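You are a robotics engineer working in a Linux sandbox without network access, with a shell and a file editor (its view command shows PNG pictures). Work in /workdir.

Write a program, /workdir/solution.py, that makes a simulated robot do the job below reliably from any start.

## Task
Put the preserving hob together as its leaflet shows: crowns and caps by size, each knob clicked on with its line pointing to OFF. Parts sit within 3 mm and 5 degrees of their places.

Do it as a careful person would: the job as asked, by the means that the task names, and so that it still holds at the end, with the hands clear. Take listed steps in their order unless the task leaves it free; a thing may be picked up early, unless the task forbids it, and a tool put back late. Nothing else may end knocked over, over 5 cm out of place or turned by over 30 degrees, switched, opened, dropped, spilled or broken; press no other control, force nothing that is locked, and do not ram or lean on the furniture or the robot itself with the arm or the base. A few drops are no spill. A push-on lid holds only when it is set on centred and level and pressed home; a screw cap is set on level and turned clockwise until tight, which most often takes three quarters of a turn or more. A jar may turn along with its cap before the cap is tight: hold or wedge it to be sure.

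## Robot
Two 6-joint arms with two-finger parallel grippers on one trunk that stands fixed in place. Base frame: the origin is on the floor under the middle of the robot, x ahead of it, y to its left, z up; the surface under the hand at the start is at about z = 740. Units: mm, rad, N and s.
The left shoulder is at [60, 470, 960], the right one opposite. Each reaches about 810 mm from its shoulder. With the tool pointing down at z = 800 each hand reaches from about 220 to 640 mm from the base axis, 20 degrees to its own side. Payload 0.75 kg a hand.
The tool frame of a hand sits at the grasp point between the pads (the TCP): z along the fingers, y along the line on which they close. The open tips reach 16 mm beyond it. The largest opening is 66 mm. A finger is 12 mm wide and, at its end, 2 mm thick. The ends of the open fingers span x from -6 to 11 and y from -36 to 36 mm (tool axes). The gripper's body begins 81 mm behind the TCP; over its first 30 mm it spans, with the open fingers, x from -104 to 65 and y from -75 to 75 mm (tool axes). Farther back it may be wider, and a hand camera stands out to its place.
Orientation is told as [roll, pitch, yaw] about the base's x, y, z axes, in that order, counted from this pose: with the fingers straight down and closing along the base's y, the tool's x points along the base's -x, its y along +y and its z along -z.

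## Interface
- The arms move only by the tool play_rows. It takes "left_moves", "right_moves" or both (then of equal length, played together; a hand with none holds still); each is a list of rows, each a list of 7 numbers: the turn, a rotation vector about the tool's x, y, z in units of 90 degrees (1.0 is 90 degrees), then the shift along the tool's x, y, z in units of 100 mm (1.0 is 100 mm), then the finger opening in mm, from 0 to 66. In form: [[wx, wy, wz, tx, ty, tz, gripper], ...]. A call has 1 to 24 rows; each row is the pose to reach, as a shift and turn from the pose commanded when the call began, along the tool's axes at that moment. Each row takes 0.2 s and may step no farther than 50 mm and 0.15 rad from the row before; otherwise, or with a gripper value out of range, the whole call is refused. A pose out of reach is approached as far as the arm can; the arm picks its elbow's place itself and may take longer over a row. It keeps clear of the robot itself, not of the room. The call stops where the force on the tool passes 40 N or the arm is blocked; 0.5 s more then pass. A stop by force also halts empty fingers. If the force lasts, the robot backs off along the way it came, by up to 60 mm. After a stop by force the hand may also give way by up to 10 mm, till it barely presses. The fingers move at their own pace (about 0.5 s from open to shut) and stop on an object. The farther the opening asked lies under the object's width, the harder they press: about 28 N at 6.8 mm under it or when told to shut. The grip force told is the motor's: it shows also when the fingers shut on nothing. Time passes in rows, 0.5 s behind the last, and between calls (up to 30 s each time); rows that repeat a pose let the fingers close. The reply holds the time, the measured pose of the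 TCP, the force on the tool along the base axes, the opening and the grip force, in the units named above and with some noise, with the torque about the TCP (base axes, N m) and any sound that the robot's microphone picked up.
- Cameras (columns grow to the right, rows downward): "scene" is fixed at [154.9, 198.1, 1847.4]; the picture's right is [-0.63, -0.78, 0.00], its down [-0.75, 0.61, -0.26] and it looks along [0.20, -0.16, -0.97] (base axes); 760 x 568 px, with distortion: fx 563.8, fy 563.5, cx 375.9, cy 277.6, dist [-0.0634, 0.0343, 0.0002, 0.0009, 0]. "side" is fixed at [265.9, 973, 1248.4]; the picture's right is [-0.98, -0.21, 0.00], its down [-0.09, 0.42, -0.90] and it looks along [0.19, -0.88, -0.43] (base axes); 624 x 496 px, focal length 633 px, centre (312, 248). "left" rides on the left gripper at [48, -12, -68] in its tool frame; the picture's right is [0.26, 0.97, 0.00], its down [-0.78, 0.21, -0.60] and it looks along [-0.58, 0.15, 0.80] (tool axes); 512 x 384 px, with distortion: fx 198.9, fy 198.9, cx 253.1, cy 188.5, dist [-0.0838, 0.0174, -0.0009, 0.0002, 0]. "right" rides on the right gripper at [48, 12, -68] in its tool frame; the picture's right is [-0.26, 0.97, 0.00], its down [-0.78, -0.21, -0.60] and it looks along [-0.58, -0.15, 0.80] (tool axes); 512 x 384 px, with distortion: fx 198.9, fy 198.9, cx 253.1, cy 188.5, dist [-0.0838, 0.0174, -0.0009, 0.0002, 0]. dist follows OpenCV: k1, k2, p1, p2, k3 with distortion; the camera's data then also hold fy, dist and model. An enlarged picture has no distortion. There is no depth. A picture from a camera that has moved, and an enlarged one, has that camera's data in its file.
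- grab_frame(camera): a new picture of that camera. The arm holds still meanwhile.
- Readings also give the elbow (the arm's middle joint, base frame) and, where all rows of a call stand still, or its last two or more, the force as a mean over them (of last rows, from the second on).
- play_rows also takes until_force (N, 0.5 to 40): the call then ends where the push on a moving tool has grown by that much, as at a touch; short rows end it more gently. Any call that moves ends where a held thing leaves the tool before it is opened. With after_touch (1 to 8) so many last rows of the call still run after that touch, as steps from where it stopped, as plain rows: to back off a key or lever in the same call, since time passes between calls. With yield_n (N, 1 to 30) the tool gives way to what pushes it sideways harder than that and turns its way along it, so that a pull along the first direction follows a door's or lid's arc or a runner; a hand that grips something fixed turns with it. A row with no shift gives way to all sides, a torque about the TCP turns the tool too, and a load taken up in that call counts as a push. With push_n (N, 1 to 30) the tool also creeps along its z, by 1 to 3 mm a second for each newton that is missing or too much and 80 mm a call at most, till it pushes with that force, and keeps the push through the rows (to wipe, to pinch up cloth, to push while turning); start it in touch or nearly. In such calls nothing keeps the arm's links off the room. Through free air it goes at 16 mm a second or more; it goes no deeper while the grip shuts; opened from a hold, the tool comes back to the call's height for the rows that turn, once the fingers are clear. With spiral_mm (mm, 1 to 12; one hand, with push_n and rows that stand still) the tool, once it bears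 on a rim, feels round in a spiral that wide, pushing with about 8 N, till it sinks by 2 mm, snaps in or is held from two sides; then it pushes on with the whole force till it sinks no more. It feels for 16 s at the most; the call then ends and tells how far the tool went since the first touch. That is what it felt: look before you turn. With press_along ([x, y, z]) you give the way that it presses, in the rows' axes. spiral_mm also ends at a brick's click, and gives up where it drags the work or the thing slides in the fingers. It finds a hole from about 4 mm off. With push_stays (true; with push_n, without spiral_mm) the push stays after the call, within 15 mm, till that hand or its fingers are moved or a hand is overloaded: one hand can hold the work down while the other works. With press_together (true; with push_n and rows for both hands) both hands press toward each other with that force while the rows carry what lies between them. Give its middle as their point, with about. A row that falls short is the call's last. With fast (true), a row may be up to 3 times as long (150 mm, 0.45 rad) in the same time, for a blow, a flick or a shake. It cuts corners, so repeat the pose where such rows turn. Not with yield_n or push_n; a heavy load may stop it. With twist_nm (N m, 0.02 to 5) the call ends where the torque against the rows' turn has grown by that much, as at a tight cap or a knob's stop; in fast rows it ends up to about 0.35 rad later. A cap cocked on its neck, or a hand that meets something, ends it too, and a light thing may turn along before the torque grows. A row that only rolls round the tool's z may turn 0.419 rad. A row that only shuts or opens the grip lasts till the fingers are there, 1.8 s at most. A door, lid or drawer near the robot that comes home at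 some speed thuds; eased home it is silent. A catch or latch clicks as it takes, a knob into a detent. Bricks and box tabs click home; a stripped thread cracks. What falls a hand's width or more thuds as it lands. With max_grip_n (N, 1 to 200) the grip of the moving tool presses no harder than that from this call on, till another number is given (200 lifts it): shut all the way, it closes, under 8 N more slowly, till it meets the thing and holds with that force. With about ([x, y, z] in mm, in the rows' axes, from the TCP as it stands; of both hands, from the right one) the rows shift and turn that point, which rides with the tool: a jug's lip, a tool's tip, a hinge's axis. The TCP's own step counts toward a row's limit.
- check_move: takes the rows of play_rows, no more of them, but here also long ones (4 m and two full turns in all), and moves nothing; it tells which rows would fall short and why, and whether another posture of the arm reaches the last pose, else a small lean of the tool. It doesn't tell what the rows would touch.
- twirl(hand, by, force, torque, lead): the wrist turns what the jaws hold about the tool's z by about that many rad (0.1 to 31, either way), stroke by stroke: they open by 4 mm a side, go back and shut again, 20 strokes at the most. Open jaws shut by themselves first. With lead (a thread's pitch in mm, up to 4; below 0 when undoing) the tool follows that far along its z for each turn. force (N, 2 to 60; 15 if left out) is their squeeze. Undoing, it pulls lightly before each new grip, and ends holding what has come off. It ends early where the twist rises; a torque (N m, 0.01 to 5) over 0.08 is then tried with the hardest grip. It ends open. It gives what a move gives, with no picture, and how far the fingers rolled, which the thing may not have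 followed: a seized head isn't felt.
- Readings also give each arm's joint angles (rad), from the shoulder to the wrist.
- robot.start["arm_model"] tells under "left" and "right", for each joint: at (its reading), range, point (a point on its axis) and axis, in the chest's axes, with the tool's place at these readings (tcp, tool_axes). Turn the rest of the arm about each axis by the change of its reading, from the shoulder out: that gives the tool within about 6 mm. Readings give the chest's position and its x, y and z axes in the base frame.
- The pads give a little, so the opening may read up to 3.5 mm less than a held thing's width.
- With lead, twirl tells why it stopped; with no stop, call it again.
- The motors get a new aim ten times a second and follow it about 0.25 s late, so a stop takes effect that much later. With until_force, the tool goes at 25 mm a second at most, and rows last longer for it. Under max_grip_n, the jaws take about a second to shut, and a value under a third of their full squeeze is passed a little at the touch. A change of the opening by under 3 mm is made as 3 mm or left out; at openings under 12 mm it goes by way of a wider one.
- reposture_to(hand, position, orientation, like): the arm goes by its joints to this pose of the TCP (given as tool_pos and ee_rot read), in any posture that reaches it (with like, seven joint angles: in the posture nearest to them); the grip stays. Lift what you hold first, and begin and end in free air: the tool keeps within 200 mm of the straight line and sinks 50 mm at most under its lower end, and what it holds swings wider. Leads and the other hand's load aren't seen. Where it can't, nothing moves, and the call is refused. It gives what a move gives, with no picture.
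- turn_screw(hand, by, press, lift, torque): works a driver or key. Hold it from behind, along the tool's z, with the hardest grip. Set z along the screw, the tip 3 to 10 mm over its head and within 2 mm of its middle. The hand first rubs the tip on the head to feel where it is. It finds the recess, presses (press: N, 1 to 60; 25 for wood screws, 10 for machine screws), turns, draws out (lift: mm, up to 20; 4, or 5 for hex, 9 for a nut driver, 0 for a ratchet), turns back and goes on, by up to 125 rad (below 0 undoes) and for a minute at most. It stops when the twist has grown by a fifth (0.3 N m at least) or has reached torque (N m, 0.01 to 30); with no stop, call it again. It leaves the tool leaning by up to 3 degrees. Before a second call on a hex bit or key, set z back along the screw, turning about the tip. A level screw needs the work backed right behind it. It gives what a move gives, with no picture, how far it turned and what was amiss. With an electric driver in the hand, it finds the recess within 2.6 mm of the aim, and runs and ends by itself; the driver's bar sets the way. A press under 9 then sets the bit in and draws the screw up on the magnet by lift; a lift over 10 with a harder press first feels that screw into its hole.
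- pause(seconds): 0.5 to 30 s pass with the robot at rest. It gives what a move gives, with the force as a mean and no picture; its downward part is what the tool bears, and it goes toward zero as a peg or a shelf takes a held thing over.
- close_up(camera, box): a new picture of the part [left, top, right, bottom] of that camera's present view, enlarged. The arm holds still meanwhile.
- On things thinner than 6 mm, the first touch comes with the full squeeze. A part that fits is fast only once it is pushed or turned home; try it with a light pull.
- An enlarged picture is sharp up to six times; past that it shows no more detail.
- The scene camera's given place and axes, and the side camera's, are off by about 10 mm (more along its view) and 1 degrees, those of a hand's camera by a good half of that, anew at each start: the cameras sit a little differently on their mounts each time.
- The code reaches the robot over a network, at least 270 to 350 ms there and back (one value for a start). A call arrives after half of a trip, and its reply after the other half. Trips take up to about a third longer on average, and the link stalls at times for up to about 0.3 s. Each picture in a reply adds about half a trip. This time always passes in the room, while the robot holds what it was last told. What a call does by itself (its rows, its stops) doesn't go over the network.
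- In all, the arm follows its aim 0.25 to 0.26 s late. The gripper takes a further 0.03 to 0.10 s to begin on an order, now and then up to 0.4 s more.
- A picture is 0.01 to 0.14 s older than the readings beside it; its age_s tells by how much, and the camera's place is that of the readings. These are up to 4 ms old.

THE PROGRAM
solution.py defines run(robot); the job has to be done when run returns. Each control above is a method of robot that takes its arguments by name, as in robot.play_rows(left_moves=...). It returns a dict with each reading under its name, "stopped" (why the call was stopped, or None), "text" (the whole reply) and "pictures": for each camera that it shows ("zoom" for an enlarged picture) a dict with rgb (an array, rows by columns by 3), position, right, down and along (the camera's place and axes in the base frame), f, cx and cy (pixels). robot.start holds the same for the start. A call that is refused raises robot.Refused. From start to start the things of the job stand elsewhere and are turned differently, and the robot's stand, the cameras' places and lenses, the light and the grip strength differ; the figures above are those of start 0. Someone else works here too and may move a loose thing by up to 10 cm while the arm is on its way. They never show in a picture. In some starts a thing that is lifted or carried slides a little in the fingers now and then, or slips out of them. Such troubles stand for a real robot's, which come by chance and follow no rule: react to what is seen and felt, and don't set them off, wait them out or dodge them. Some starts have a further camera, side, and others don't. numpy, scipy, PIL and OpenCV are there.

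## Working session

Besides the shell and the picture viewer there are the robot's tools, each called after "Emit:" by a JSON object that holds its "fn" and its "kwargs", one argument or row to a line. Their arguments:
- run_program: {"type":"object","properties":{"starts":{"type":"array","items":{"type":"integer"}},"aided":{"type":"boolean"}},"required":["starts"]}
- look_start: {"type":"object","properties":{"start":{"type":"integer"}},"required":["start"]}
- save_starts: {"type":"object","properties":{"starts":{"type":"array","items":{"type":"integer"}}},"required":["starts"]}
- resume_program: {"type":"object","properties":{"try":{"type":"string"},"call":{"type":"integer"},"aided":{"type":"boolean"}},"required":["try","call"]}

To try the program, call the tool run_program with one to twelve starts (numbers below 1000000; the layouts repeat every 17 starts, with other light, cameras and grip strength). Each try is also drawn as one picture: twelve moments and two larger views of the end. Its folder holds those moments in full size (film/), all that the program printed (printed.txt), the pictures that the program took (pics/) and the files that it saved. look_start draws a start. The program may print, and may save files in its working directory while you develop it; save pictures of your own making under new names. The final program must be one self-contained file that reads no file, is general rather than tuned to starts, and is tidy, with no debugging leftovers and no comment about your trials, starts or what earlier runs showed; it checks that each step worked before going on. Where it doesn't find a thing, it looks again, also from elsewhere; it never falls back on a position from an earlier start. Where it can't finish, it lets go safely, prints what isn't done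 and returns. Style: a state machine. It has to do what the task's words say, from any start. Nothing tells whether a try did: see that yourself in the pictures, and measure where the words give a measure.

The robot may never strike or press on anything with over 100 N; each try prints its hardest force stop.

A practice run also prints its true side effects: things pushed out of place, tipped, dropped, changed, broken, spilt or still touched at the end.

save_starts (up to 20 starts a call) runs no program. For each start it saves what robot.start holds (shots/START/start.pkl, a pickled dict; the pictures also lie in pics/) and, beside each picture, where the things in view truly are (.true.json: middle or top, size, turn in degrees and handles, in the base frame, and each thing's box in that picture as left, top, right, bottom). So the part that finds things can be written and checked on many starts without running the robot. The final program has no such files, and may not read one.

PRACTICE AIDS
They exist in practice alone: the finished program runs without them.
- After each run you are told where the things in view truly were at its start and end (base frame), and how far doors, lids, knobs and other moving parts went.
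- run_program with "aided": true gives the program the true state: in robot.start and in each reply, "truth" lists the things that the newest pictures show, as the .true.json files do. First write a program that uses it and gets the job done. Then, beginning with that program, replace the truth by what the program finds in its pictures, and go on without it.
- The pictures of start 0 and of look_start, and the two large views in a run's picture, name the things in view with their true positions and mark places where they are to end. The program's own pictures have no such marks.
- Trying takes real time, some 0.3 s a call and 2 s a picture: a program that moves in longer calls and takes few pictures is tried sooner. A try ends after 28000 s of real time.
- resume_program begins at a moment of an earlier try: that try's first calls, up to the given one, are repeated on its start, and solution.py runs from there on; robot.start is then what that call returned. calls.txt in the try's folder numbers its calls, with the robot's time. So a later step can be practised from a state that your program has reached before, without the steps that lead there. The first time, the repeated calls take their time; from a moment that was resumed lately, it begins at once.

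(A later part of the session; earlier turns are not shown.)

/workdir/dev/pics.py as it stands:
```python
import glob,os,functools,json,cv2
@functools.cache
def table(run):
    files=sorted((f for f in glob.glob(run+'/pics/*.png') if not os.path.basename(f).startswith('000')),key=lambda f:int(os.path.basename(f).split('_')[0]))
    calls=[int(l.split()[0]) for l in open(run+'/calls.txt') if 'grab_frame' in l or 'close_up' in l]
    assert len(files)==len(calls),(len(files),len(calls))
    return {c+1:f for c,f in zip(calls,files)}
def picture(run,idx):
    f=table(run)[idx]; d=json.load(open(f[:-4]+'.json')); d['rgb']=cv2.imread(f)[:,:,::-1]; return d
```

```bash
cd /workdir; cat src/c_things.py src/d_arm.py
```

```text
# ---------------------------------------------------------------- the hob, its parts and the hand

TABLE = 740.
DECK, PLATE = 42., 47.                                   # heights of the hob's top and plates over the table
BURNERS = {'large': (125., 29.), 'small': (0., 21.), 'medium': (-125., 25.)}    # y on the hob, crown radius
BURNER_X, STEM_X = 30., -66.
SLANTS = (0, 8, 16, 23, 29, 35, 40, 45, 50)              # tilts of the hand on an upright part, in degrees
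TILTS = (*SLANTS, 70, 90, 110, 130, 135, 140, -8, -16, -23, -29, -35, -45, -70, -90, -110, -135)


def prism(x=0., y=0., half=(0., 0.), radius=0., top=0.):
    """An obstacle: a rounded upright block, solid down to the table."""
    return x, y, *half, radius, top


@dataclass(eq=False)
class Grip:
    """A place on a part where the fingers may hold it."""
    point: tuple            # midway between the two contacts
    width: float
    price: float = 0.       # how much worse it is than the best grip
    final: bool = True      # whether it will do for putting the part on its seat
    yaws: tuple = (0,)      # how the hand may face about the part's axis, in degrees
    tilts: tuple = TILTS    # and how it may be tilted from that axis
    roll: float = 0.        # 90 where the fingers close along that axis


@dataclass(eq=False)
class Kind:
    """What is known about one sort of part. Its frame is at the middle of its foot."""
    name: str
    shape: list
    prisms: list
    radius: float
    height: float
    symmetry: int           # how many turns about z look alike; 0 for a round part
    least_share: float      # of its edges must be found from above for it to count as seen
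    grips: list
    seats: list             # its places, in the hob's frame
    depth: float            # how far it sinks from first meeting its seat
    let_go: float           # how far above its seat the fingers may open
    waist: float = None     # the height about which it has much the same outline upside down


def ring(radius, z, colour, sides=48):
    """A circle that shows on an end face."""
    return Piece(lathe([(radius, z), (radius, z + .01)], sides=sides), colour, decal=True)


def tube_kind():
    shape = [Piece(lathe([(7.5, 0), (9, 1.5), (9, 24)]), 'brass', 1.),
             Piece(lathe([(10.5, 24), (10.5, 41), (8.5, 43)]), 'brass', 1.),
             ring(5.25, 43, 'black', 24)]
    grips = [Grip((0, 0, 33), 21), Grip((0, 0, 39), 21, price=2),
             Grip((0, 0, 21.5), 43, price=6, final=False, yaws=(0, 180), tilts=(0,), roll=90)]
    return Kind('mixer tube', shape, [prism(radius=10.5, top=43)], radius=10.5, height=43, symmetry=0,
                least_share=.3, grips=grips, depth=25, let_go=11, waist=21.5,
                seats=[(BURNER_X, y, PLATE - 25) for y, _ in BURNERS.values()])


def crown_kind(size):
    y, r = BURNERS[size]
    shape = [Piece(lathe([(r - 6.5, 0), (r - 5.5, 1), (r - 5.5, 7)]), None),
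             Piece(lathe([(r, 7), (r, 25)]), 'grey', creases=True),
             ring(12.5, 25, 'grey'), ring(12.5, -.01, 'grey'), ring(r - 6.5, -.01, 'grey')]
    return Kind(size + ' crown', shape, [prism(radius=r, top=25)], radius=r, height=25, symmetry=0,
                least_share=.55, grips=[Grip((0, 0, 16.5), 2 * r)], depth=17, let_go=0, waist=16,
                seats=[(BURNER_X, y, PLATE + 1)])


def cap_kind(size):
    y, r = BURNERS[size][0], BURNERS[size][1] + 1
    dome = [(r * np.cos(a), 14 + 3 * np.sin(a)) for a in np.linspace(0, 1.45, 6)]
    shape = [Piece(lathe([(9.5, 0), (10.5, 1), (10.5, 6)]), 'black'), Piece(lathe([(r, 6)] + dome), 'black'),
             ring(9.5, -.01, 'grey')]
    grips = [Grip((0, 0, 10), 2 * r), Grip((0, 0, 8), 2 * r, price=2, final=False, tilts=(130, 135, 140))]
    return Kind(size + ' cap', shape, [prism(radius=r, top=17)], radius=r, height=17, symmetry=0,
                least_share=.65, grips=grips, depth=6, let_go=0, waist=10, seats=[(BURNER_X, y, PLATE + 20)])


def support_kind():
    side = [block((48.2, 55), (-55, 55), (0, 8.3)), block((48.4, 54.5), (-3.3, 3.3), (8.3, 50.9)),
            block((18.3, 54.5), (-3.3, 3.3), (43.9, 50.9))]
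    shape = [Piece(carry(spin(2, k * np.pi / 2), corners), 'black', 3.) for k in range(4) for corners in side]
    prisms = [p for s in (1, -1) for p in (
        prism(s * 36.5, 0, (18.5, 3.5), top=52), prism(0, s * 36.5, (3.5, 18.5), top=52),
        prism(s * 51.5, 0, (3.5, 55), top=8), prism(0, s * 51.5, (55, 3.5), top=8))]
    return Kind('pan support', shape, prisms, radius=78, height=52, symmetry=4,
                least_share=.65, grips=[Grip((-28, 0, 46.5), 7, tilts=SLANTS)], depth=5, let_go=0,
                seats=[(BURNER_X, y, DECK) for y, _ in BURNERS.values()])


def knob_kind():
    ridge = np.vstack([block((-17, 17), (-4, 4), (13, 25)), block((-15, 15), (-6, 6), (13, 25)),
                       block((-15, 15), (-4, 4), (27,))])
    shape = [Piece(lathe([(18, 0), (18, 13.5)]), 'black'), Piece(ridge, 'black'),
             Piece(block((3.5, 15.5), (-1.25, 1.25), (27, 27.01)), 'white', .7, decal=True)]
    grips = [Grip((0, 0, 21), 12, yaws=(0, 180), tilts=tuple(tilt for tilt in TILTS if abs(tilt) <= 35)),
             Grip((0, 0, 8), 36, price=3, final=False, yaws=tuple(range(0, 360, 20)), tilts=(45, 90, 135)),
             Grip((0, 0, 13.5), 27, price=6, final=False, yaws=(0, 180), tilts=tuple(range(0, 360, 30)), roll=90)]
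    return Kind('knob', shape, [prism(radius=18, top=13.5), prism(half=(17, 6), top=27)], radius=18, height=27,
                symmetry=1, least_share=.65, grips=grips, depth=12, let_go=1.5,
                seats=[(STEM_X, y, DECK + .3) for y, _ in BURNERS.values()])


TUBE, SUPPORT, KNOB = tube_kind(), support_kind(), knob_kind()
CROWNS, CAPS = [crown_kind(size) for size in BURNERS], [cap_kind(size) for size in BURNERS]
STEPS = [[TUBE], CROWNS, CAPS, [SUPPORT], [KNOB]]        # in the leaflet's order
KINDS = [kind for step in STEPS for kind in step]


def hob_model():
    shape = [Piece(block((-100, 100), (-195, 195), (8, DECK)), 'red', 6.)]
    prisms = [prism(half=(100, 195), top=DECK), prism(0, -205, (100, 10), top=30)]
    for y, r in BURNERS.values():
        plate = (BURNER_X - 47, BURNER_X + 47), (y - 47, y + 47)
        shape += [
            Piece(block(*plate, (PLATE - .01, PLATE)), 'steel', 4., True),
            Piece(block(*plate, (DECK, PLATE - .05)), None, 50.),
            Piece(block((-45, -39), (y - 1.2, y + 1.2), (DECK, DECK + .01)), 'white', 1.5, True),
            Piece(lathe([(3, DECK), (3, DECK + 11), (2, DECK + 12)], STEM_X, y, 16), 'brass', 1.5),
            Piece(lathe([(r + 2, PLATE), (r + 2, PLATE + 8)], BURNER_X, y, 16), None, 50.),
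            Piece(lathe([(2.5, PLATE), (2.5, PLATE + 20)], BURNER_X + 27, y - 26, 6), None, 50.)]
        prisms += [prism(BURNER_X, y, (47, 47), top=PLATE), prism(BURNER_X, y, radius=r + 2, top=PLATE + 8),
                   prism(BURNER_X + 27, y - 26, radius=2.5, top=PLATE + 20), prism(STEM_X, y, radius=3, top=DECK + 12)]
    return shape, prisms


HOB, HOB_PRISMS = hob_model()
LEAFLET = [Piece(carry(spin(1, .61), block((0, .5), (-213, 213), (0, 297))), 'white', 8.)]     # it leans back
LEAFLET_PRISMS = [prism(97 + k * 20, 0, (100, 218), top=30 + k * 29) for k in range(9)]

# The hand's frame has the tool's axes and lies midway between the fingertips.
TIPS = pose((2.5, 0, 16))
MOUNTS = {'left': inv(TIPS) @ pose((47.7, -12.8, -67.8), (-.5435, -.419, 1.2638)),
          'right': inv(TIPS) @ pose((47.7, 12.8, -67.8), (-.448, -.582, 1.7592))}


def finger_corners(back):
    """Cross-section of the +y finger at a distance behind its tip, with the hand shut."""
    inner, outer = 4.95 + .368 * back, 4.95 + .193 * back
    return np.vstack([block((-inner, inner), (.102 * back,), (-back,)),
                      block((-outer, outer), (1.8 + .446 * back,), (-back,))])


FINGER_ENDS = [Piece(np.vstack([finger_corners(0), finger_corners(30)]) * (1, s, 1), 'black', 1.) for s in (1, -1)]
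FINGER_ROOTS = [Piece(np.vstack([finger_corners(30), finger_corners(72) + (1, 2, 0)]) * (1, s, 1), 'black', 50.)
                for s in (1, -1)]


def fingers_at(T, opening):
    """The fingers as things that block the view."""
    return [([end, root], T @ pose((0, s * opening / 2, 0)))
            for end, root, s in zip(FINGER_ENDS, FINGER_ROOTS, (1, -1))]


def finger_shape(opening):
    """The ends of both fingers, with only the edges that show against the background."""
    shape = [Piece(end.corners + (0, s * opening / 2, 0), 'black', 1.) for end, s in zip(FINGER_ENDS, (1, -1))]
    for piece in shape:
        piece.edges = piece.edges[piece.edges[:, 0, 2] > -29.5]
    return shape


# ---------------------------------------------------------------- arm kinematics and calibration

SHOULDERS = {'left': np.array([60., 470., 960.]), 'right': np.array([60., -470., 960.])}
UPPER_ARM, FOREARM, WRIST = 305.9, 299.5, 199.7
DOWN = np.diag([-1., 1., -1., 1.])                       # the tool with zero roll, pitch and yaw
FLANGE = pose((WRIST, 0, 0)) @ spin(1, np.pi / 2)


def forward(q):
    """Tool pose from the shoulder for the joint angles (waist, shoulder, elbow, roll, pitch, roll)."""
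    q = np.moveaxis(q, -1, 0)
    return (spin(2, q[0]) @ spin(1, q[1]) @ pose((UPPER_ARM, 0, 0)) @ spin(1, q[2]) @ pose((FOREARM, 0, 0))
            @ spin(0, q[3]) @ spin(1, q[4]) @ spin(0, q[5]) @ FLANGE)


def backward(T):
    """Elbow-up joint angles for a tool pose from the shoulder; out of reach the elbow angle is zero."""
    wrist = T @ inv(FLANGE)
    x, y, z = np.moveaxis(wrist[..., :3, 3], -1, 0)
    waist = np.arctan2(y, x)
    elbow = np.arccos(np.clip((x * x + y * y + z * z - UPPER_ARM ** 2 - FOREARM ** 2) / (2 * UPPER_ARM * FOREARM), -1, 1))
    shoulder = -np.arctan2(z, np.hypot(x, y)) - np.arctan2(FOREARM * np.sin(elbow), UPPER_ARM + FOREARM * np.cos(elbow))
    m = spin(1, -shoulder - elbow) @ spin(2, -waist) @ wrist
    return np.stack([waist, shoulder, elbow, np.arctan2(m[..., 1, 0], -m[..., 2, 0]),
                     np.arccos(np.clip(m[..., 0, 0], -1, 1)), np.arctan2(m[..., 0, 1], m[..., 0, 2])], -1)


class Calibration:
    """How the hand's true pose follows from the joint angles that the motors tell.

    The unknowns are the shoulder's pose, a slack at the hand, and for each joint an offset and a
    gain, with a sag under gravity at the shoulder and elbow."""

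    SPREAD = np.r_[[15] * 2, 8, [.01] * 2, .025, [1.5] * 3, [.01] * 3, [.03] * 3, [.04] * 3, [.015] * 6, [.03] * 2]
    TYPICAL = np.array([0, -.8, 1.1, 0, 1.2, 0])

    def __init__(self, side):
        self.shoulder = pose(SHOULDERS[side])
        self.values = np.zeros(len(self.SPREAD))
        self.sightings = []

    def joint_error(self, q, v):
        error = v[12:18] + v[18:24] * (q - self.TYPICAL)
        error[..., 1] += v[24] * (np.cos(q[..., 1]) - np.cos(self.TYPICAL[1]))
        error[..., 2] += v[25] * (np.cos(q[..., 1] + q[..., 2]) - 1)
        return error

    def ends(self, v):
        return self.shoulder @ pose(v[:3], v[3:6]), TIPS @ pose(v[6:9], v[9:12])

    def hand(self, q, v=None):
        v = self.values if v is None else v
        base, tips = self.ends(v)
        return base @ forward(q + self.joint_error(q, v)) @ tips

    def joints(self, hand):
        base, tips = self.ends(self.values)
        q = true = backward(inv(base) @ hand @ inv(tips))
        for _ in range(3):
            q = true - self.joint_error(q, self.values)
        q[..., 2] *= true[..., 2] > 0
        return q

    def learn(self, q, hand, info):
        """Take in that the hand was seen at a pose, with that information in its own frame."""
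        slop = np.diag(np.r_[[.5] * 3, [.003] * 3] ** 2)
        cover = np.linalg.inv(info + np.diag(np.r_[[1e-4] * 3, [1.] * 3])) + slop
        self.sightings.append((q, inv(hand), np.linalg.cholesky(np.linalg.inv(cover)).T))
        qs, backs, roots = map(np.array, zip(*self.sightings))
        misses = lambda v: (roots @ twist(backs @ self.hand(qs, v))[..., None])[..., 0]
        for _ in range(3):
            miss = misses(self.values)
            weight = np.repeat(1 / np.sqrt(1 + (miss ** 2).sum(1) / 30), 6)
            slope = np.array([(misses(self.values + step) - miss).ravel() * 1e3 * weight
                              for step in np.diag(self.SPREAD) * 1e-3])
            self.values -= self.SPREAD * np.linalg.solve(
                slope @ slope.T + np.eye(len(slope)), slope @ (miss.ravel() * weight) + self.values / self.SPREAD)


def fit_mount(pictures, side, opening):
    """The hand camera's pose on the hand, from the fingers in its pictures, and how well they fit."""
    views, shape = [View(picture, MOUNTS[side]) for picture in pictures], finger_shape(opening)
    spread = np.r_[[7] * 3, [.01] * 3]
    fits = [Fit(views, shape, np.eye(4), spread, (12, 8, 4, 2, 1, .6), MOUNTS[side],
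                begin=pose(MOUNTS[side][:3, :3] @ (dx, dy, 0)))
            for dx, dy in ((0, 0), (9, 0), (-9, 0), (0, 9), (0, -9))]
    best = max(fits, key=lambda fit: fit.count)
    return inv(best.T) @ MOUNTS[side], best.share
```

```bash
cd /workdir; cat src/f_move.py; cat dev/t29.py
```

```text
# ---------------------------------------------------------------- moving an arm

OPEN = 66.
FULL_REACH = 597.                                        # shoulder to wrist, with the elbow still a little bent
WRIST_BEHIND = WRIST + TIPS[2, 3]                        # from the fingertips to the wrist
JOINT_RANGE = np.array([(-3, -3, .15, -3, .1, -3.02), (3, -.16, 2.85, 3, 2.17, 3.02)])


def hand_pose(position, yaw, tilt):
    """The hand facing along yaw, its fingers tilted forward from straight down."""
    return pose(position) @ spin(2, yaw) @ spin(1, -np.asarray(tilt)) @ DOWN


def straight(start, end, count):
    change = twist(inv(start) @ end) * np.linspace(0, 1, count)[:, None]
    return start @ pose(change[:, :3], change[:, 3:])


def trail(q, trend):
    """How far the joints come to rest from their command, by sag and by friction against the way they went."""
    lever = np.linalg.norm(forward(q)[:2, 3]) / 500
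    sag = np.array([0, .025 * lever - .004, .007, 0, .001, 0])
    return sag - trend * np.array([.0045, .003 + .0095 * lever, .0055, .001, .0015, .0045])


class Arm:
    """One arm: its commanded pose, its readings and its camera."""

    def __init__(self, robot, side):
        self.robot, self.side = robot, side
        self.calibration = Calibration(side)
        self.mount = MOUNTS[side]
        self.reply = robot.start
        self.command = self.reading()
        self.opening = OPEN
        self.trend = np.zeros(6)                         # the way each joint went last
        self.droop, self.droop_doubt = np.zeros(6), 1.   # sag beyond the expected, and how little it is known
        self.camera_offsets = []
        self.synced = False
        self.heard = ''                                  # what the microphone has picked up

    def reading(self):
        roll, pitch, yaw = self.reply[self.side + '_ee_rot']
        return pose(self.reply[self.side + '_tool_pos']) @ spin(2, yaw) @ spin(1, pitch) @ spin(0, roll) @ DOWN

    def angles(self, tool):
        return backward(inv(self.calibration.shoulder) @ tool)

    def hand(self):
        return self.calibration.hand(self.angles(self.reading()))

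    def width(self):
        return self.reply[self.side + '_grip_width']

    def within_reach(self, hands, point=(0, 0, 0)):
        """The hand poses, tilted about a point of the hand to keep the elbow bent and the wrist off its stop."""
        pivot, wrist = np.moveaxis(carry(hands, [point, (0, 0, -WRIST_BEHIND)]), -2, 0)
        inward, back = self.calibration.ends(self.calibration.values)[0][:3, 3] - pivot, wrist - pivot
        tilted = lambda angle: pose(pivot, unit(np.cross(back, inward)) * angle[..., None]) @ pose(-pivot) @ hands
        a, b = np.linalg.norm(inward, axis=-1), np.linalg.norm(back, axis=-1)
        widest = np.arccos(np.clip((a * a + b * b - FULL_REACH ** 2) / (2 * a * b), -1, 1))
        angle = np.maximum(np.arccos(np.clip((inward * back).sum(-1) / (a * b), -1, 1)) - widest, 0)
        for _ in range(4):
            angle = angle + .4 * np.maximum(self.calibration.joints(tilted(angle))[..., 4] - 2.1, 0)
        return tilted(angle)

    def sweep(self, start, end):
        """Hand poses on which the joints turn evenly, but that the fingertips change their height evenly."""
        q = self.calibration.joints(self.within_reach(np.array([start, end])))
        path = self.calibration.hand(np.linspace(*q, 70))
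        path[:, 2, 3] = np.linspace(start[2, 3], end[2, 3], len(path))
        return self.within_reach(path)

    def play(self, tools, **options):
        """Command the tool poses row by row. False if the robot stopped the move."""
        for first in range(0, len(tools), 24):
            rows = twist(inv(self.command) @ np.array(tools[first:first + 24]))
            moves = [[*(row[3:] * 2 / np.pi).tolist(), *(row[:3] / 100).tolist(), float(self.opening)] for row in rows]
            self.reply = self.robot.play_rows(**{self.side + '_moves': moves}, **options)
            self.heard += self.reply['text'].partition('heard:')[2].partition('\n')[0]
            if self.reply['stopped']:
                self.command, self.synced = self.reading(), False
                return False
            self.command = tools[first:first + 24][-1]
        return True

    def sync(self):
        """Make the commanded pose known again; the hand has to be in free air."""
        q, self.trend = self.angles(self.reading()), np.zeros(6)
        tool = self.calibration.shoulder @ forward(np.clip(q - trail(q, self.trend), *JOINT_RANGE))
        angles = Rotation.from_matrix((tool @ DOWN)[:3, :3]).as_euler('xyz')
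        try:
            self.reply = self.robot.reposture_to(
                hand=self.side, position=tool[:3, 3].tolist(), orientation=angles.tolist(),
                like=[float(a) for a in self.reply[self.side + '_joint angles']])
        except self.robot.Refused:
            return
        self.synced = not self.reply['stopped']
        self.command = tool if self.synced else self.reading()
        self.droop, self.droop_doubt = np.zeros(6), 1.

    def follow(self, path, step=42., free=True, **options):
        """Lead the hand along a dense path of true poses, at most `step` mm a row, allowing for sag and friction.

        False if the move was stopped, or if it was to be free of contact and has not got there."""
        path = self.within_reach(path)
        q = np.unwrap(self.calibration.joints(path), axis=0)
        now = self.angles(self.reading())
        last_leg = q[-1] - q[max(0, len(q) - 1 - max(1, len(q) // 8))]
        moving = abs(q[-1] - now) > .002
        trend = np.where(abs(last_leg) > .002, np.sign(last_leg), np.where(moving, np.sign(q[-1] - now), self.trend))
        ramp = np.linspace(0, 1, len(q))[:, None] ** .3
        lead = (self.angles(self.command) - q[0]) * (1 - ramp) - (trail(q[-1], trend) + self.droop) * ramp
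        aims = np.clip(q + lead, *JOINT_RANGE)
        tools = self.calibration.shoulder @ forward(aims)
        change = twist(inv(tools[:-1]) @ tools[1:])
        effort = np.maximum(np.linalg.norm(change[:, :3], axis=1) / step, np.linalg.norm(change[:, 3:], axis=1) / .135)
        effort = np.r_[0, np.cumsum(effort + 1e-9)]
        pace = np.ones(int(effort[-1]) + 1) if effort[-1] < 2 else np.r_[.5, np.ones(int(effort[-1])), .5, .2]
        marks = np.cumsum(pace) / pace.sum() * effort[-1]
        aims = np.stack([np.interp(marks, effort, column) for column in aims.T], 1)
        done = self.play(list(self.calibration.shoulder @ forward(np.vstack([aims, aims[-1]]))), **options)
        self.trend = trend
        self.droop_doubt += .15 + (abs(q[-1] - now).max() / .15) ** 2
        if done and free:
            done = np.linalg.norm(self.hand()[:3, 3] - path[-1, :3, 3]) < 22
            gain = self.droop_doubt = self.droop_doubt / (self.droop_doubt + 1)
            miss = np.clip(self.angles(self.reading()) - q[-1], -.03, .03)
            self.droop = np.clip(self.droop + gain * miss, -.06, .06)
            self.synced &= done and abs(self.droop).max() < .035
        return done

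    def swing(self, end):
        """Move the hand round the shoulder, through air that is known to be free."""
        return self.follow(self.sweep(self.hand(), end))

    def shift(self, target, step=42., **options):
        """Move the hand in a straight line."""
        return self.follow(straight(self.hand(), target, 25), step, **options)

    def settle(self, target, slack, tries, point=(0, 0, 0)):
        """Bring a point of the hand near to where the target pose has it, by the slack in x, y, z and yaw."""
        for _ in range(tries):
            hand = self.hand()
            miss = np.r_[carry(hand, [point])[0] - carry(target, [point])[0], heading(hand @ inv(target))]
            if (abs(miss) < slack).all():
                break
            if not self.shift(target):
                return False
        return True

    def relax(self):
        """Command the arm to where it is, so that it neither presses nor pulls."""
        q, self.trend = self.angles(self.reading()), np.zeros(6)
        rest = self.calibration.shoulder @ forward(q - trail(q, self.trend) - self.droop)
        return self.play(list(straight(self.command, rest, 4)[1:]))

    def grip(self, opening):
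        self.opening = opening
        self.droop_doubt += 2
        return self.play([self.command] * 2)

    def push(self):
        """The force with which the hand presses down."""
        return self.reply[self.side + '_wrist_force'][2]

    def clicked(self):
        """Whether something has been heard to snap on, and not to pop off since."""
        return max(self.heard.rfind('snap'), self.heard.rfind('click')) > self.heard.rfind('pop')

    def view(self, picture, q):
        """The view of a picture that this hand's camera took at these joint angles."""
        hand = self.calibration.hand(q)
        view = View(picture, hand @ self.mount, fingers_at(hand, self.width()))
        view.hand, view.q = hand, q
        return view

    def angles_in(self, picture):
        """The joint angles at which the camera was where the picture says."""
        tool = camera_pose(picture) @ inv(TIPS @ MOUNTS[self.side])
        self.camera_offsets.append(self.reading()[:3, 3] - tool[:3, 3])
        return self.angles(pose(np.median(self.camera_offsets, axis=0)) @ tool)

    def look(self):
        picture = self.robot.grab_frame(camera=self.side)['pictures'][self.side]
        return self.view(picture, self.angles_in(picture))

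    def look_closer(self, whole, points):
        """An enlarged view of the region that the points take up in the whole view."""
        px = np.clip(whole.project(points), 0, whole.size)
        factor = np.clip((whole.size / (np.ptp(px, axis=0) + 30)).min(), 1.3, 4)
        box = zoom_box(whole.picture, (px.min(0) + px.max(0)) / 2, factor)
        picture = self.robot.close_up(camera=self.side, box=box)['pictures']['zoom']
        return self.view(picture, self.angles_in(picture))

    def parking(self):
        y = np.sign(SHOULDERS[self.side][1])
        return hand_pose((40, 200 * y, 985), np.arctan2(-270 * y, -20), 0)
from lib import *
from pics import picture,table
for run in sys.argv[1:]:
    run='/workdir/runs/'+run; D=pickle.load(open(run+'/dbg.pkl','rb')); rows=[]
    for idx,f in table(run).items():
        side='left' if 'left' in f else 'right' if 'right' in f else None
        if side is None: continue
        ms=[m for m in D['moves'] if m['side']==side and m['n']==idx-2]
        if not ms: continue
        p=json.load(open(f[:-4]+'.json')); tool=camera_pose(p)@inv(TIPS@MOUNTS[side]); R=pose(SHOULDERS[side])@forward(ms[-1]['q'])
        rows.append((side,idx,ms[-1]['q'][5],R[:3,3]-tool[:3,3],twist(inv(tool)@R)*[1,1,1,57,57,57],heading(R)))
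    for side in SHOULDERS:
        R=[r for r in rows if r[0]==side]; print(run[-7:],side,'base',np.mean([r[3] for r in R],0),np.std([r[3] for r in R],0),'tool',np.mean([r[4] for r in R],0),np.std([r[4] for r in R],0))
    if len(sys.argv)==2:
        for r in [r for r in rows if r[0]=='right'][:22]: print(r[1],round(r[2],2),round(r[5],2),r[3],r[4])
```

```bash
cd /workdir; cat src/e_scene.py src/h_look.py
```

```text
# ---------------------------------------------------------------- the scene camera

WORK_AREA = np.array([(215., -580.), (860., 670.)])      # corners of the part of the table that is searched
MAP_SCALE = 1.4                                          # pixels per mm of the view from straight above


def zoom_box(picture, centre, factor):
    """The box about a pixel that enlarges the picture by a factor."""
    size = np.array(picture['rgb'].shape[1::-1])
    half = size / factor / 2
    centre = np.clip(centre, half, size - half)
    return [int(v) for v in np.r_[centre - half, centre + half].round()]


def level(T, z):
    """The pose set upright at a height."""
    return pose((*T[:2, 3], z), (0, 0, heading(T)))


def rough_hob(view):
    """The hob's pose from the red patch of its size, or None."""
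    red = cv2.morphologyEx((likeness(view.rgb, 'red') > .45).astype(np.uint8), cv2.MORPH_OPEN, np.ones((3, 3)))
    best, least = None, 90.
    for contour in cv2.findContours(red, cv2.RETR_EXTERNAL, cv2.CHAIN_APPROX_NONE)[0]:
        if len(contour) > 100:
            rim = view.on_plane(contour[:, 0], TABLE + .7 * DECK)[:, :2]
            centre, size, angle = cv2.minAreaRect(rim.astype(np.float32))
            misfit = abs(min(size) - 205) + abs(max(size) - 395)
            if misfit < least and (WORK_AREA[0] < centre).all() and (centre < WORK_AREA[1]).all():
                yaw = wrap(np.radians(angle + 90 * (size[0] > size[1])), np.pi)
                best, least = pose((*centre, TABLE), (0, 0, yaw)), misfit
    return best


def from_above(views):
    """Join enlarged views of one camera into a picture that looks straight down on the work area."""
    eye = views[0].T[:3, 3]
    T = pose(eye)
    T[:3, :3] = [[0, -1, 0], [-1, 0, 0], [0, 0, -1]]
    width, height = ((WORK_AREA[1] - WORK_AREA[0])[::-1] * MAP_SCALE).astype(int)
    cy, cx = (WORK_AREA[1] - eye[:2]) * MAP_SCALE + .5
    rgb = np.full((height, width, 3), 128)
    top = View({'rgb': rgb, 'f': MAP_SCALE * (eye[2] - TABLE), 'cx': cx, 'cy': cy}, T, views[0].blockers)
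    for view in views:
        warp = top.matrix @ T[:3, :3].T @ view.T[:3, :3] @ inv(view.matrix) @ [[1, 0, 2], [0, 1, 2], [0, 0, 1]]
        cv2.warpPerspective(view.rgb[2:-2, 2:-2], warp, (width, height), top.rgb, borderMode=cv2.BORDER_TRANSPARENT)
    return top


def table_front(top, hob):
    """How far in front of the hob's middle the table ends."""
    xs = -np.arange(140., 400.)
    points = carry(hob, block(xs, np.arange(-200., 200., 4.), (0,))).reshape(len(xs), -1, 3)
    rgb = np.log(top.sample(top.project(points)) + 10)
    step = np.median(np.linalg.norm(rgb[3:] - rgb[:-3], axis=2), axis=1)
    ends = (step > .3) | ~top.shows(points[3:]).all(1)
    return -xs[ends.argmax() if ends.any() else -1]


def find_leaflet(top, hob):
    """The pose of the leaflet's foot, behind the hob."""
    fits = [Fit([top], LEAFLET, hob @ pose((x, y, 0), (0, 0, yaw)), np.r_[40, 40, 0, 0, 0, .15], (40, 25, 12, 6, 3))
            for x in (150, 200) for y in (-100, -50, 0, 50, 100) for yaw in (-.13, .13)]
    return max(fits, key=lambda fit: fit.count).T


def flat_marks(kind):
    """Edges that look the same from anywhere above: their colour, height, and points and normals for each turn."""
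    a = np.arange(24) * np.pi / 12
    ring = np.c_[np.cos(a), np.sin(a)]
    if kind is SUPPORT:
        side = np.array([(x, y, nx, 0) for x, nx in ((55.5, 1), (47.3, -1)) for y in (-40, -27, -14, 14, 27, 40)])
        turns = np.arange(20) * np.pi / 40
        frames = [spin(2, turn + np.arange(4) * np.pi / 2)[:, :2, :2].transpose(0, 2, 1) for turn in turns]
        return 'black', 4, [(t, np.vstack(side[:, :2] @ f), np.vstack(side[:, 2:] @ f)) for t, f in zip(turns, frames)]
    if kind in CROWNS:
        return 'grey', 25, [(0, np.vstack([ring * kind.radius, ring * 12]), np.vstack([ring, ring]))]
    return ('brass', 34, [(0, ring * 10.5, ring)]) if kind is TUBE else ('black', 9, [(0, ring * kind.radius, ring)])


def slopes(rgb, colour):
    """The gradient of the likeness to a colour, cut off at length 1."""
    gy, gx = np.gradient(likeness(cv2.GaussianBlur(rgb, (0, 0), .7), colour))
    return np.array([gx, gy]) / (np.hypot(abs(gx), abs(gy)) + .05)


def shrunk(view, factor):
    return cv2.resize(view.rgb, None, fx=1 / factor, fy=1 / factor, interpolation=cv2.INTER_AREA)


def candidates(top, kind, count):
    """The most likely poses of a kind of part that stands on the table."""
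    colour, height, hypotheses = flat_marks(kind)
    small = shrunk(top, 2)
    gx, gy = np.pad(slopes(small, colour), ((0, 0), (70, 70), (70, 70)))
    scale = top.scale((TABLE + height) * UP) / 2
    scores = np.zeros((len(hypotheses), *small.shape[:2]), np.float32)
    for score, (_, points, normals) in zip(scores, hypotheses):
        for (row, column), (nx, ny) in zip((70 - points * scale).round().astype(int), normals):
            window = np.s_[row:row + small.shape[0], column:column + small.shape[1]]
            drop = gy[window] * np.float32(nx) + gx[window] * np.float32(ny)
            score += abs(drop) if colour == 'grey' else drop
    best = scores.max(0) / len(hypotheses[0][1])
    rows, columns = np.nonzero((best >= cv2.dilate(best, np.ones((11, 11)))) & (best > .22))
    order = np.argsort(-best[rows, columns])[:count]
    return [pose((*top.on_plane((2 * column + .5, 2 * row + .5), TABLE + height)[0, :2], TABLE),
                 (0, 0, hypotheses[scores[:, row, column].argmax()][0]))
            for row, column in zip(rows[order], columns[order])]


def knob_turn(view, T, count):
    """Of so many turns of the knob's pose, the one whose line lies on the brightest stripe of its top."""
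    turned = T @ turns(count)
    stripe = block((6, 8, 10, 12, 14), (0,), (KNOB.height,))
    return turned[view.sample(view.project(carry(turned, stripe))).min(2).mean(1).argmax()]


def looks_right(view, kind, T):
    """Whether the picture has the colours that a loose part of this kind would give it."""
    def ring(radius, z):
        return view.sample(view.project(carry(T, lathe([(radius, z)], sides=16)))[None])[0]

    def light(radius, z):
        return np.median(ring(radius, z).max(1))

    def brass(radius, z):
        return np.median(likeness(ring(radius, z), 'brass'))

    around = np.percentile(ring(kind.radius + 14, 9).max(1), 70)
    if kind is TUBE:
        return brass(7.5, 43) > brass(25, 43) + .1 and light(2.5, 43) < .7 * light(7.5, 43)
    if kind in CROWNS:
        return light(6, 25) < .8 * light(17, 25) and light(17, 25) > .55 * around
    return kind is SUPPORT or light(.75 * kind.radius, 13.5) < .68 * around


def fit_standing(view, kind, guess, things):
    """Fit a part that stands level near the guess."""
    spread = np.r_[4, 4, 0, 0, 0, .1 * bool(kind.symmetry)]
    if kind is KNOB:
        guess = knob_turn(view, Fit([view], kind.shape[:1], guess, spread * (1, 1, 1, 1, 1, 0), (4, 2)).T, 72)
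    return Fit([view], kind.shape, guess, spread, (5 if kind is TUBE else 3, 2, 2), blockers=things)


def standing_parts(top, world):
    """Parts of the missing kinds that stand on the table, the surest first."""
    found = []
    for kind in world.missing():
        for guess in candidates(top, kind, 12):
            if not world.over_hob(guess):
                fit = fit_standing(top, kind, guess, [(HOB, world.hob)])
                if fit.share > kind.least_share and looks_right(top, kind, fit.T):
                    found.append((fit.share, Part(kind, fit.T)))
    return [part for _, part in sorted(found, key=lambda entry: -entry[0])]


def stands_there(top, part, world):
    """Whether the picture shows the part as it is believed to stand."""
    fit = fit_standing(top, part.kind, part.T, world.blockers(part.T, part))
    turned = abs(heading(inv(part.T) @ fit.T))
    return fit.share > part.kind.least_share and apart(fit.T, part.T) < 3 and turned < .09


def attitudes(kind):
    """The ways in which a part may have come to lie."""
    leans = (0, 14, 28) if kind is SUPPORT else (0, 20, 90, 132, 180) if kind is KNOB else (0, 20, 90, 180)
    twists = np.arange(0, 90, 15) if kind is SUPPORT else np.arange(0, 360, 45) if kind is KNOB else [0]
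    return [spin(2, np.radians(way)) @ spin(1, np.radians(angle)) @ spin(2, np.radians(turn))
            for angle in leans for turn in twists
            for way in (range(0, 360, 20 if angle == 90 and not kind.symmetry else 45) if angle % 180 else [0])]


def find_fallen(view, kind, middle, reach, world, without=None):
    """The best fit of a part that lies in any way within `reach` mm of a point, as the view has it."""
    px, things, factor = view.project(middle), world.blockers(pose(middle), without), max(1., 1.5 * view.scale(middle))
    small = shrunk(view, factor)
    slope = {piece.colour: slopes(small, piece.colour) for piece in kind.shape if piece.colour}
    steps = np.arange(-reach, reach + 1, 1.5)
    shifts = block(steps, steps, (0,)) @ view.T[:3, :3].T
    guesses = []
    for z in world.floors(middle, kind.radius / 2, without):
        for T in attitudes(kind):
            points = carry(T, np.vstack([piece.corners for piece in kind.shape]))
            centre = (points.max(0) + points.min(0)) / 2
            height = z + centre[2] - points[:, 2].min()
            place = view.on_plane(px, height)[0]
            T = pose(place - centre) @ T
            point, normal, colours = outline(view, kind.shape, T)
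            moved = view.project(place + shifts) - px
            score = np.zeros(len(shifts))
            some = slice(None, None, len(point) // 50 + 1)
            for at, (nx, ny), colour in zip(view.project(carry(T, point[some])), normal[some], colours[some]):
                column, row = np.clip((at + moved + .5) / factor, 0, np.array(small.shape[1::-1]) - 1).astype(int).T
                drop = -nx * slope[colour][0, row, column] - ny * slope[colour][1, row, column]
                score += abs(drop) if colour == 'grey' else drop
            shift = view.on_plane(px + moved[score.argmax()], height)[0] - place
            guesses.append((score.max() / max(len(point[some]), 20), pose(shift) @ T, pose(place + shift)))
    guesses.sort(key=lambda guess: -guess[0])
    rocking = .15 if kind is KNOB else .02
    resting = max((Fit([view], kind.shape, T, np.r_[5, 5, .7, rocking, rocking, .2], (4, 2.5, 1.5, 1), pivot, things)
                   for _, T, pivot in guesses[:10]), key=Fit.merit)
    propped = Fit([view], kind.shape, resting.T, np.r_[[5] * 3, [.15] * 3], (4, 2.5, 1.5, 1), blockers=things)
    return propped if propped.merit() > 1.4 * resting.merit() else resting


def fallen_parts(top, before, world):
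    """Parts of the missing kinds that lie where the picture has changed, the surest first."""
    now, then = (np.log(cv2.GaussianBlur(view.rgb, (0, 0), 2) + 20) for view in (top, before))
    change = now - then - np.median(now - then, axis=(0, 1))
    changed = cv2.morphologyEx((abs(change).max(2) > .15).astype(np.uint8), cv2.MORPH_CLOSE, np.ones((9, 9)))
    _, _, boxes, _ = cv2.connectedComponentsWithStats(changed)
    near = cv2.dilate(changed, np.ones((9, 9)))
    found = []
    for left, upper, width, height, area in sorted(boxes[1:], key=lambda box: -box[4])[:8]:
        for kind in world.missing() if area > 150 * MAP_SCALE ** 2 else ():
            reach = np.clip(max(width, height) / MAP_SCALE / 2 - kind.radius / 2, 10, 70)
            high, low = (top.on_plane((left + width / 2, upper + height / 2), TABLE + z)[0] for z in (DECK + 20, 10))
            fit = find_fallen(top, kind, high if world.over_hob(pose(high)) else low, reach, world)
            column, row = np.clip(top.project(carry(fit.T, fit.points)), 0, top.size - 1).astype(int).T
            if fit.share > .5 and near[row, column].mean() > .6:
                found.append((fit.merit(), Part(kind, fit.T)))
    return [part for _, part in sorted(found, key=lambda entry: -entry[0])]


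class SceneCamera:
    """The fixed camera, set right against the hob."""

    def __init__(self, robot):
        self.robot = robot
        self.T = camera_pose(robot.start['pictures']['scene'])

    def whole(self):
        self.frame = self.robot.grab_frame(camera='scene')['pictures']['scene']
        return View(self.frame, self.T)

    def enlarged(self, px, factor):
        reply = self.robot.close_up(camera='scene', box=zoom_box(self.frame, px, factor))
        return View(reply['pictures']['zoom'], self.T)

    def near(self, point, factor):
        return self.enlarged(View(self.frame, self.T).project(np.asarray(point)), factor)

    def calibrate(self):
        """Find the hob and correct the camera's pose so that the hob stands on the table. None if not seen."""
        whole = self.whole()
        guess = rough_hob(whole)
        if guess is None:
            return None
        spread = np.r_[25, 25, 35, [.025] * 3]
        fit = Fit([whole], HOB, guess, spread, (25, 15, 8, 4, 2), self.T)
        views = [self.near(point, 4) for point in carry(fit.T, [(0, -110, DECK), (0, 110, DECK)])]
        fit = Fit(views, HOB, guess, spread, (5, 3, 1.5, .8, .5), self.T, begin=fit.T)
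        if fit.share < .5:
            return None
        hob = level(fit.T, TABLE)
        self.T = hob @ inv(fit.T) @ self.T
        return hob

    def overview(self):
        """A sharp picture of the work area from straight above."""
        whole = self.whole()
        xs, ys = (np.linspace(low + 20, high - 60, 25) for low, high in WORK_AREA.T)
        px = whole.project(block(xs, ys, (TABLE,)))
        px = px[((px > 0) & (px < whole.size)).all(1)]
        step = whole.size / 3 - 8
        cells = np.unique(((px - px.min(0)) // step), axis=0)
        return from_above([self.enlarged(px.min(0) + (cell + .5) * step, 3) for cell in cells])


# ---------------------------------------------------------------- what the hand cameras see

SIGHTS = [((-130, 200, 150), -50, 10), ((-60, 330, 150), -90, 0), ((20, 230, 140), -130, 0),
          ((-20, 110, 130), -40, 30), ((-130, 60, 130), 0, 15), ((-150, -20, 130), 40, 0)]


def sight_poses(side, hob):
    """Hand poses, high over the table, from which the camera sees the hob from several sides."""
    s = np.sign(SHOULDERS[side][1])
    return [hob @ hand_pose((x, s * y, z), s * np.radians(yaw), np.radians(tilt)) for (x, y, z), yaw, tilt in SIGHTS]


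def search_poses(side):
    """Hand poses from which the camera sees the arm's half of the table from close above."""
    shoulder = SHOULDERS[side]
    bearings = np.sign(shoulder[1]) * np.radians([15, -20, -55])
    return [hand_pose((*(shoulder[:2] + radius * np.array([np.cos(bearing), np.sin(bearing)])), TABLE + 200),
                      bearing, np.radians(tilt))
            for radius, tilt, way in ((330, -12, 1), (500, 0, -1)) for bearing in bearings[::way]]


def calibrate_arm(arm, views, hob):
    """Set the camera's mount and the arm's calibration from views of the hob. True if enough of them fit."""
    arm.mount, share = fit_mount([view.picture for view in views], arm.side, arm.width())
    rough = Calibration(arm.side)
    arm.calibration = rough
    for old in views:
        view = arm.view(old.picture, old.q)
        shifts = [(0, 0), (30, 0), (-30, 0), (0, 30), (0, -30)][:1 if len(rough.sightings) > 2 else 5]
        fit = max((Fit([view], HOB, hob, np.r_[[15] * 3, [.06] * 3], (30, 20, 10, 5, 2.5, 1.2), view.hand,
                       begin=pose((x, y, 0)) @ hob) for x, y in shifts), key=lambda fit: fit.count)
        if fit.count > 60 and fit.share > .55:
            rough.learn(view.q, hob @ inv(fit.T) @ view.hand, fit.info)
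    fine = Calibration(arm.side)
    for old in views:
        view = arm.view(old.picture, old.q)
        fit = Fit([view], HOB, hob, np.r_[[4] * 3, [.02] * 3], (6, 3, 1.5, 1), view.hand)
        if fit.count > 60 and fit.share > .55:
            fine.learn(view.q, hob @ inv(fit.T) @ view.hand, fit.info)
    arm.calibration = fine
    return share > .5 and len(fine.sightings) >= 4


def extent(kind):
    """Corners of a box round a part."""
    r = 55 if kind is SUPPORT else kind.radius + 6
    return block((-r, r), (-r, r), (0, kind.height))


def turned_like(kind, T, other):
    """The pose T of a part, told with that one of its equal turns which is nearest to another pose."""
    m = inv(T) @ other
    angle = np.arctan2(m[1, 0] - m[0, 1], m[0, 0] + m[1, 1])
    return T @ spin(2, angle - (wrap(angle, 2 * np.pi / kind.symmetry) if kind.symmetry else 0))


def alike(a, b):
    """Whether two poses of a part are so close that one plan does for both."""
    change = twist(inv(a) @ b)
    return np.linalg.norm(change[:3]) < 10 and np.linalg.norm(change[3:]) < .15


def see_part(arm, world, part, guess, doubt, tilt):
    """Fit a part that is within about `doubt` mm and `tilt` rad of the guess, or else lies in any way near it.

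    Gives the fit and the views."""
    kind, things, whole = part.kind, world.blockers(guess, part), arm.look()
    spread = np.r_[doubt, doubt, doubt / 2, tilt, tilt, .1 * bool(kind.symmetry)]
    fit = Fit([whole], kind.shape, guess, spread, (2 * doubt, doubt, 2, 1), blockers=things)
    close = arm.look_closer(whole, carry(fit.T, extent(kind)))
    fit = Fit([close], kind.shape, guess, spread, (2, 1, .6), blockers=things, begin=fit.T)
    if fit.share < .65:
        found = find_fallen(whole, kind, carry(guess, [kind.height / 2 * UP])[0], 30, world, part).T
        found = turned_like(kind, found, guess)
        if not alike(found, guess):
            guess, spread = found, np.r_[3, 3, 3, .1, .1, .1 * bool(kind.symmetry)]
        closer = arm.look_closer(whole, carry(found, extent(kind)))
        other = Fit([closer], kind.shape, guess, spread, (3, 2, 1, .6), blockers=things, begin=found)
        if other.share > fit.share + .1:
            fit, close = other, closer
    if kind.waist and (lean(fit.T) > 1 or kind in world.upset - {TUBE}):
        turned_over = fit.T @ pose(2 * kind.waist * UP, (np.pi, 0, 0))
        other = Fit([close], kind.shape, turned_over, spread, (2, 1, .6) if kind is TUBE else (1, .6), blockers=things)
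        fit = other if other.evidence() > fit.evidence() + 4 else fit
    if kind is KNOB and lean(fit.T) < 1:
        fit.T = knob_turn(close, fit.T, 2)
    return fit, [whole, close]


def see_held(arm, kind, held, things):
    """Fit a part that was last known at the pose `held` in the hand. Gives the fit and the views."""
    def best(view, begins, spans):
        return max((Fit([view], kind.shape, view.hand @ held, np.r_[3, 1, 3, .04, .2, .04], spans, view.hand, things,
                        view.hand @ begin) for begin in begins), key=Fit.merit)

    whole = arm.look()
    rough = best(whole, spin(1, [0, .15, -.15]) @ held, (6, 4, 2, 1))
    if rough.share < .6:
        rough = max(rough, best(whole, spin(1, [.35, -.35, .6, -.6, .9, -.9]) @ held, (6, 4, 2, 1)), key=Fit.merit)
    close = arm.look_closer(whole, carry(rough.T, extent(kind)))
    moved = best(close, [inv(whole.hand) @ rough.T, held], (3, 2, 1, .6))
    still = best(close, [held], (1.3, .8, .6))
    return moved if moved.evidence() > 1.15 * still.evidence() + 3 else still, [whole, close]


def see_hob(arm, views, hob, things):
    """Where the hob is for this arm in its present posture; the arm's calibration learns from it."""
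    view = views[-1]
    fit = Fit(views, HOB, hob, np.r_[[2.5] * 3, [.01] * 3], (5, 2.5, 1.2, .7), view.hand, things)
    if fit.count < 40 or fit.share < .4:
        return None
    arm.calibration.learn(view.q, hob @ inv(fit.T) @ view.hand, fit.info)
    return arm.calibration.hand(view.q) @ inv(view.hand) @ fit.T
```

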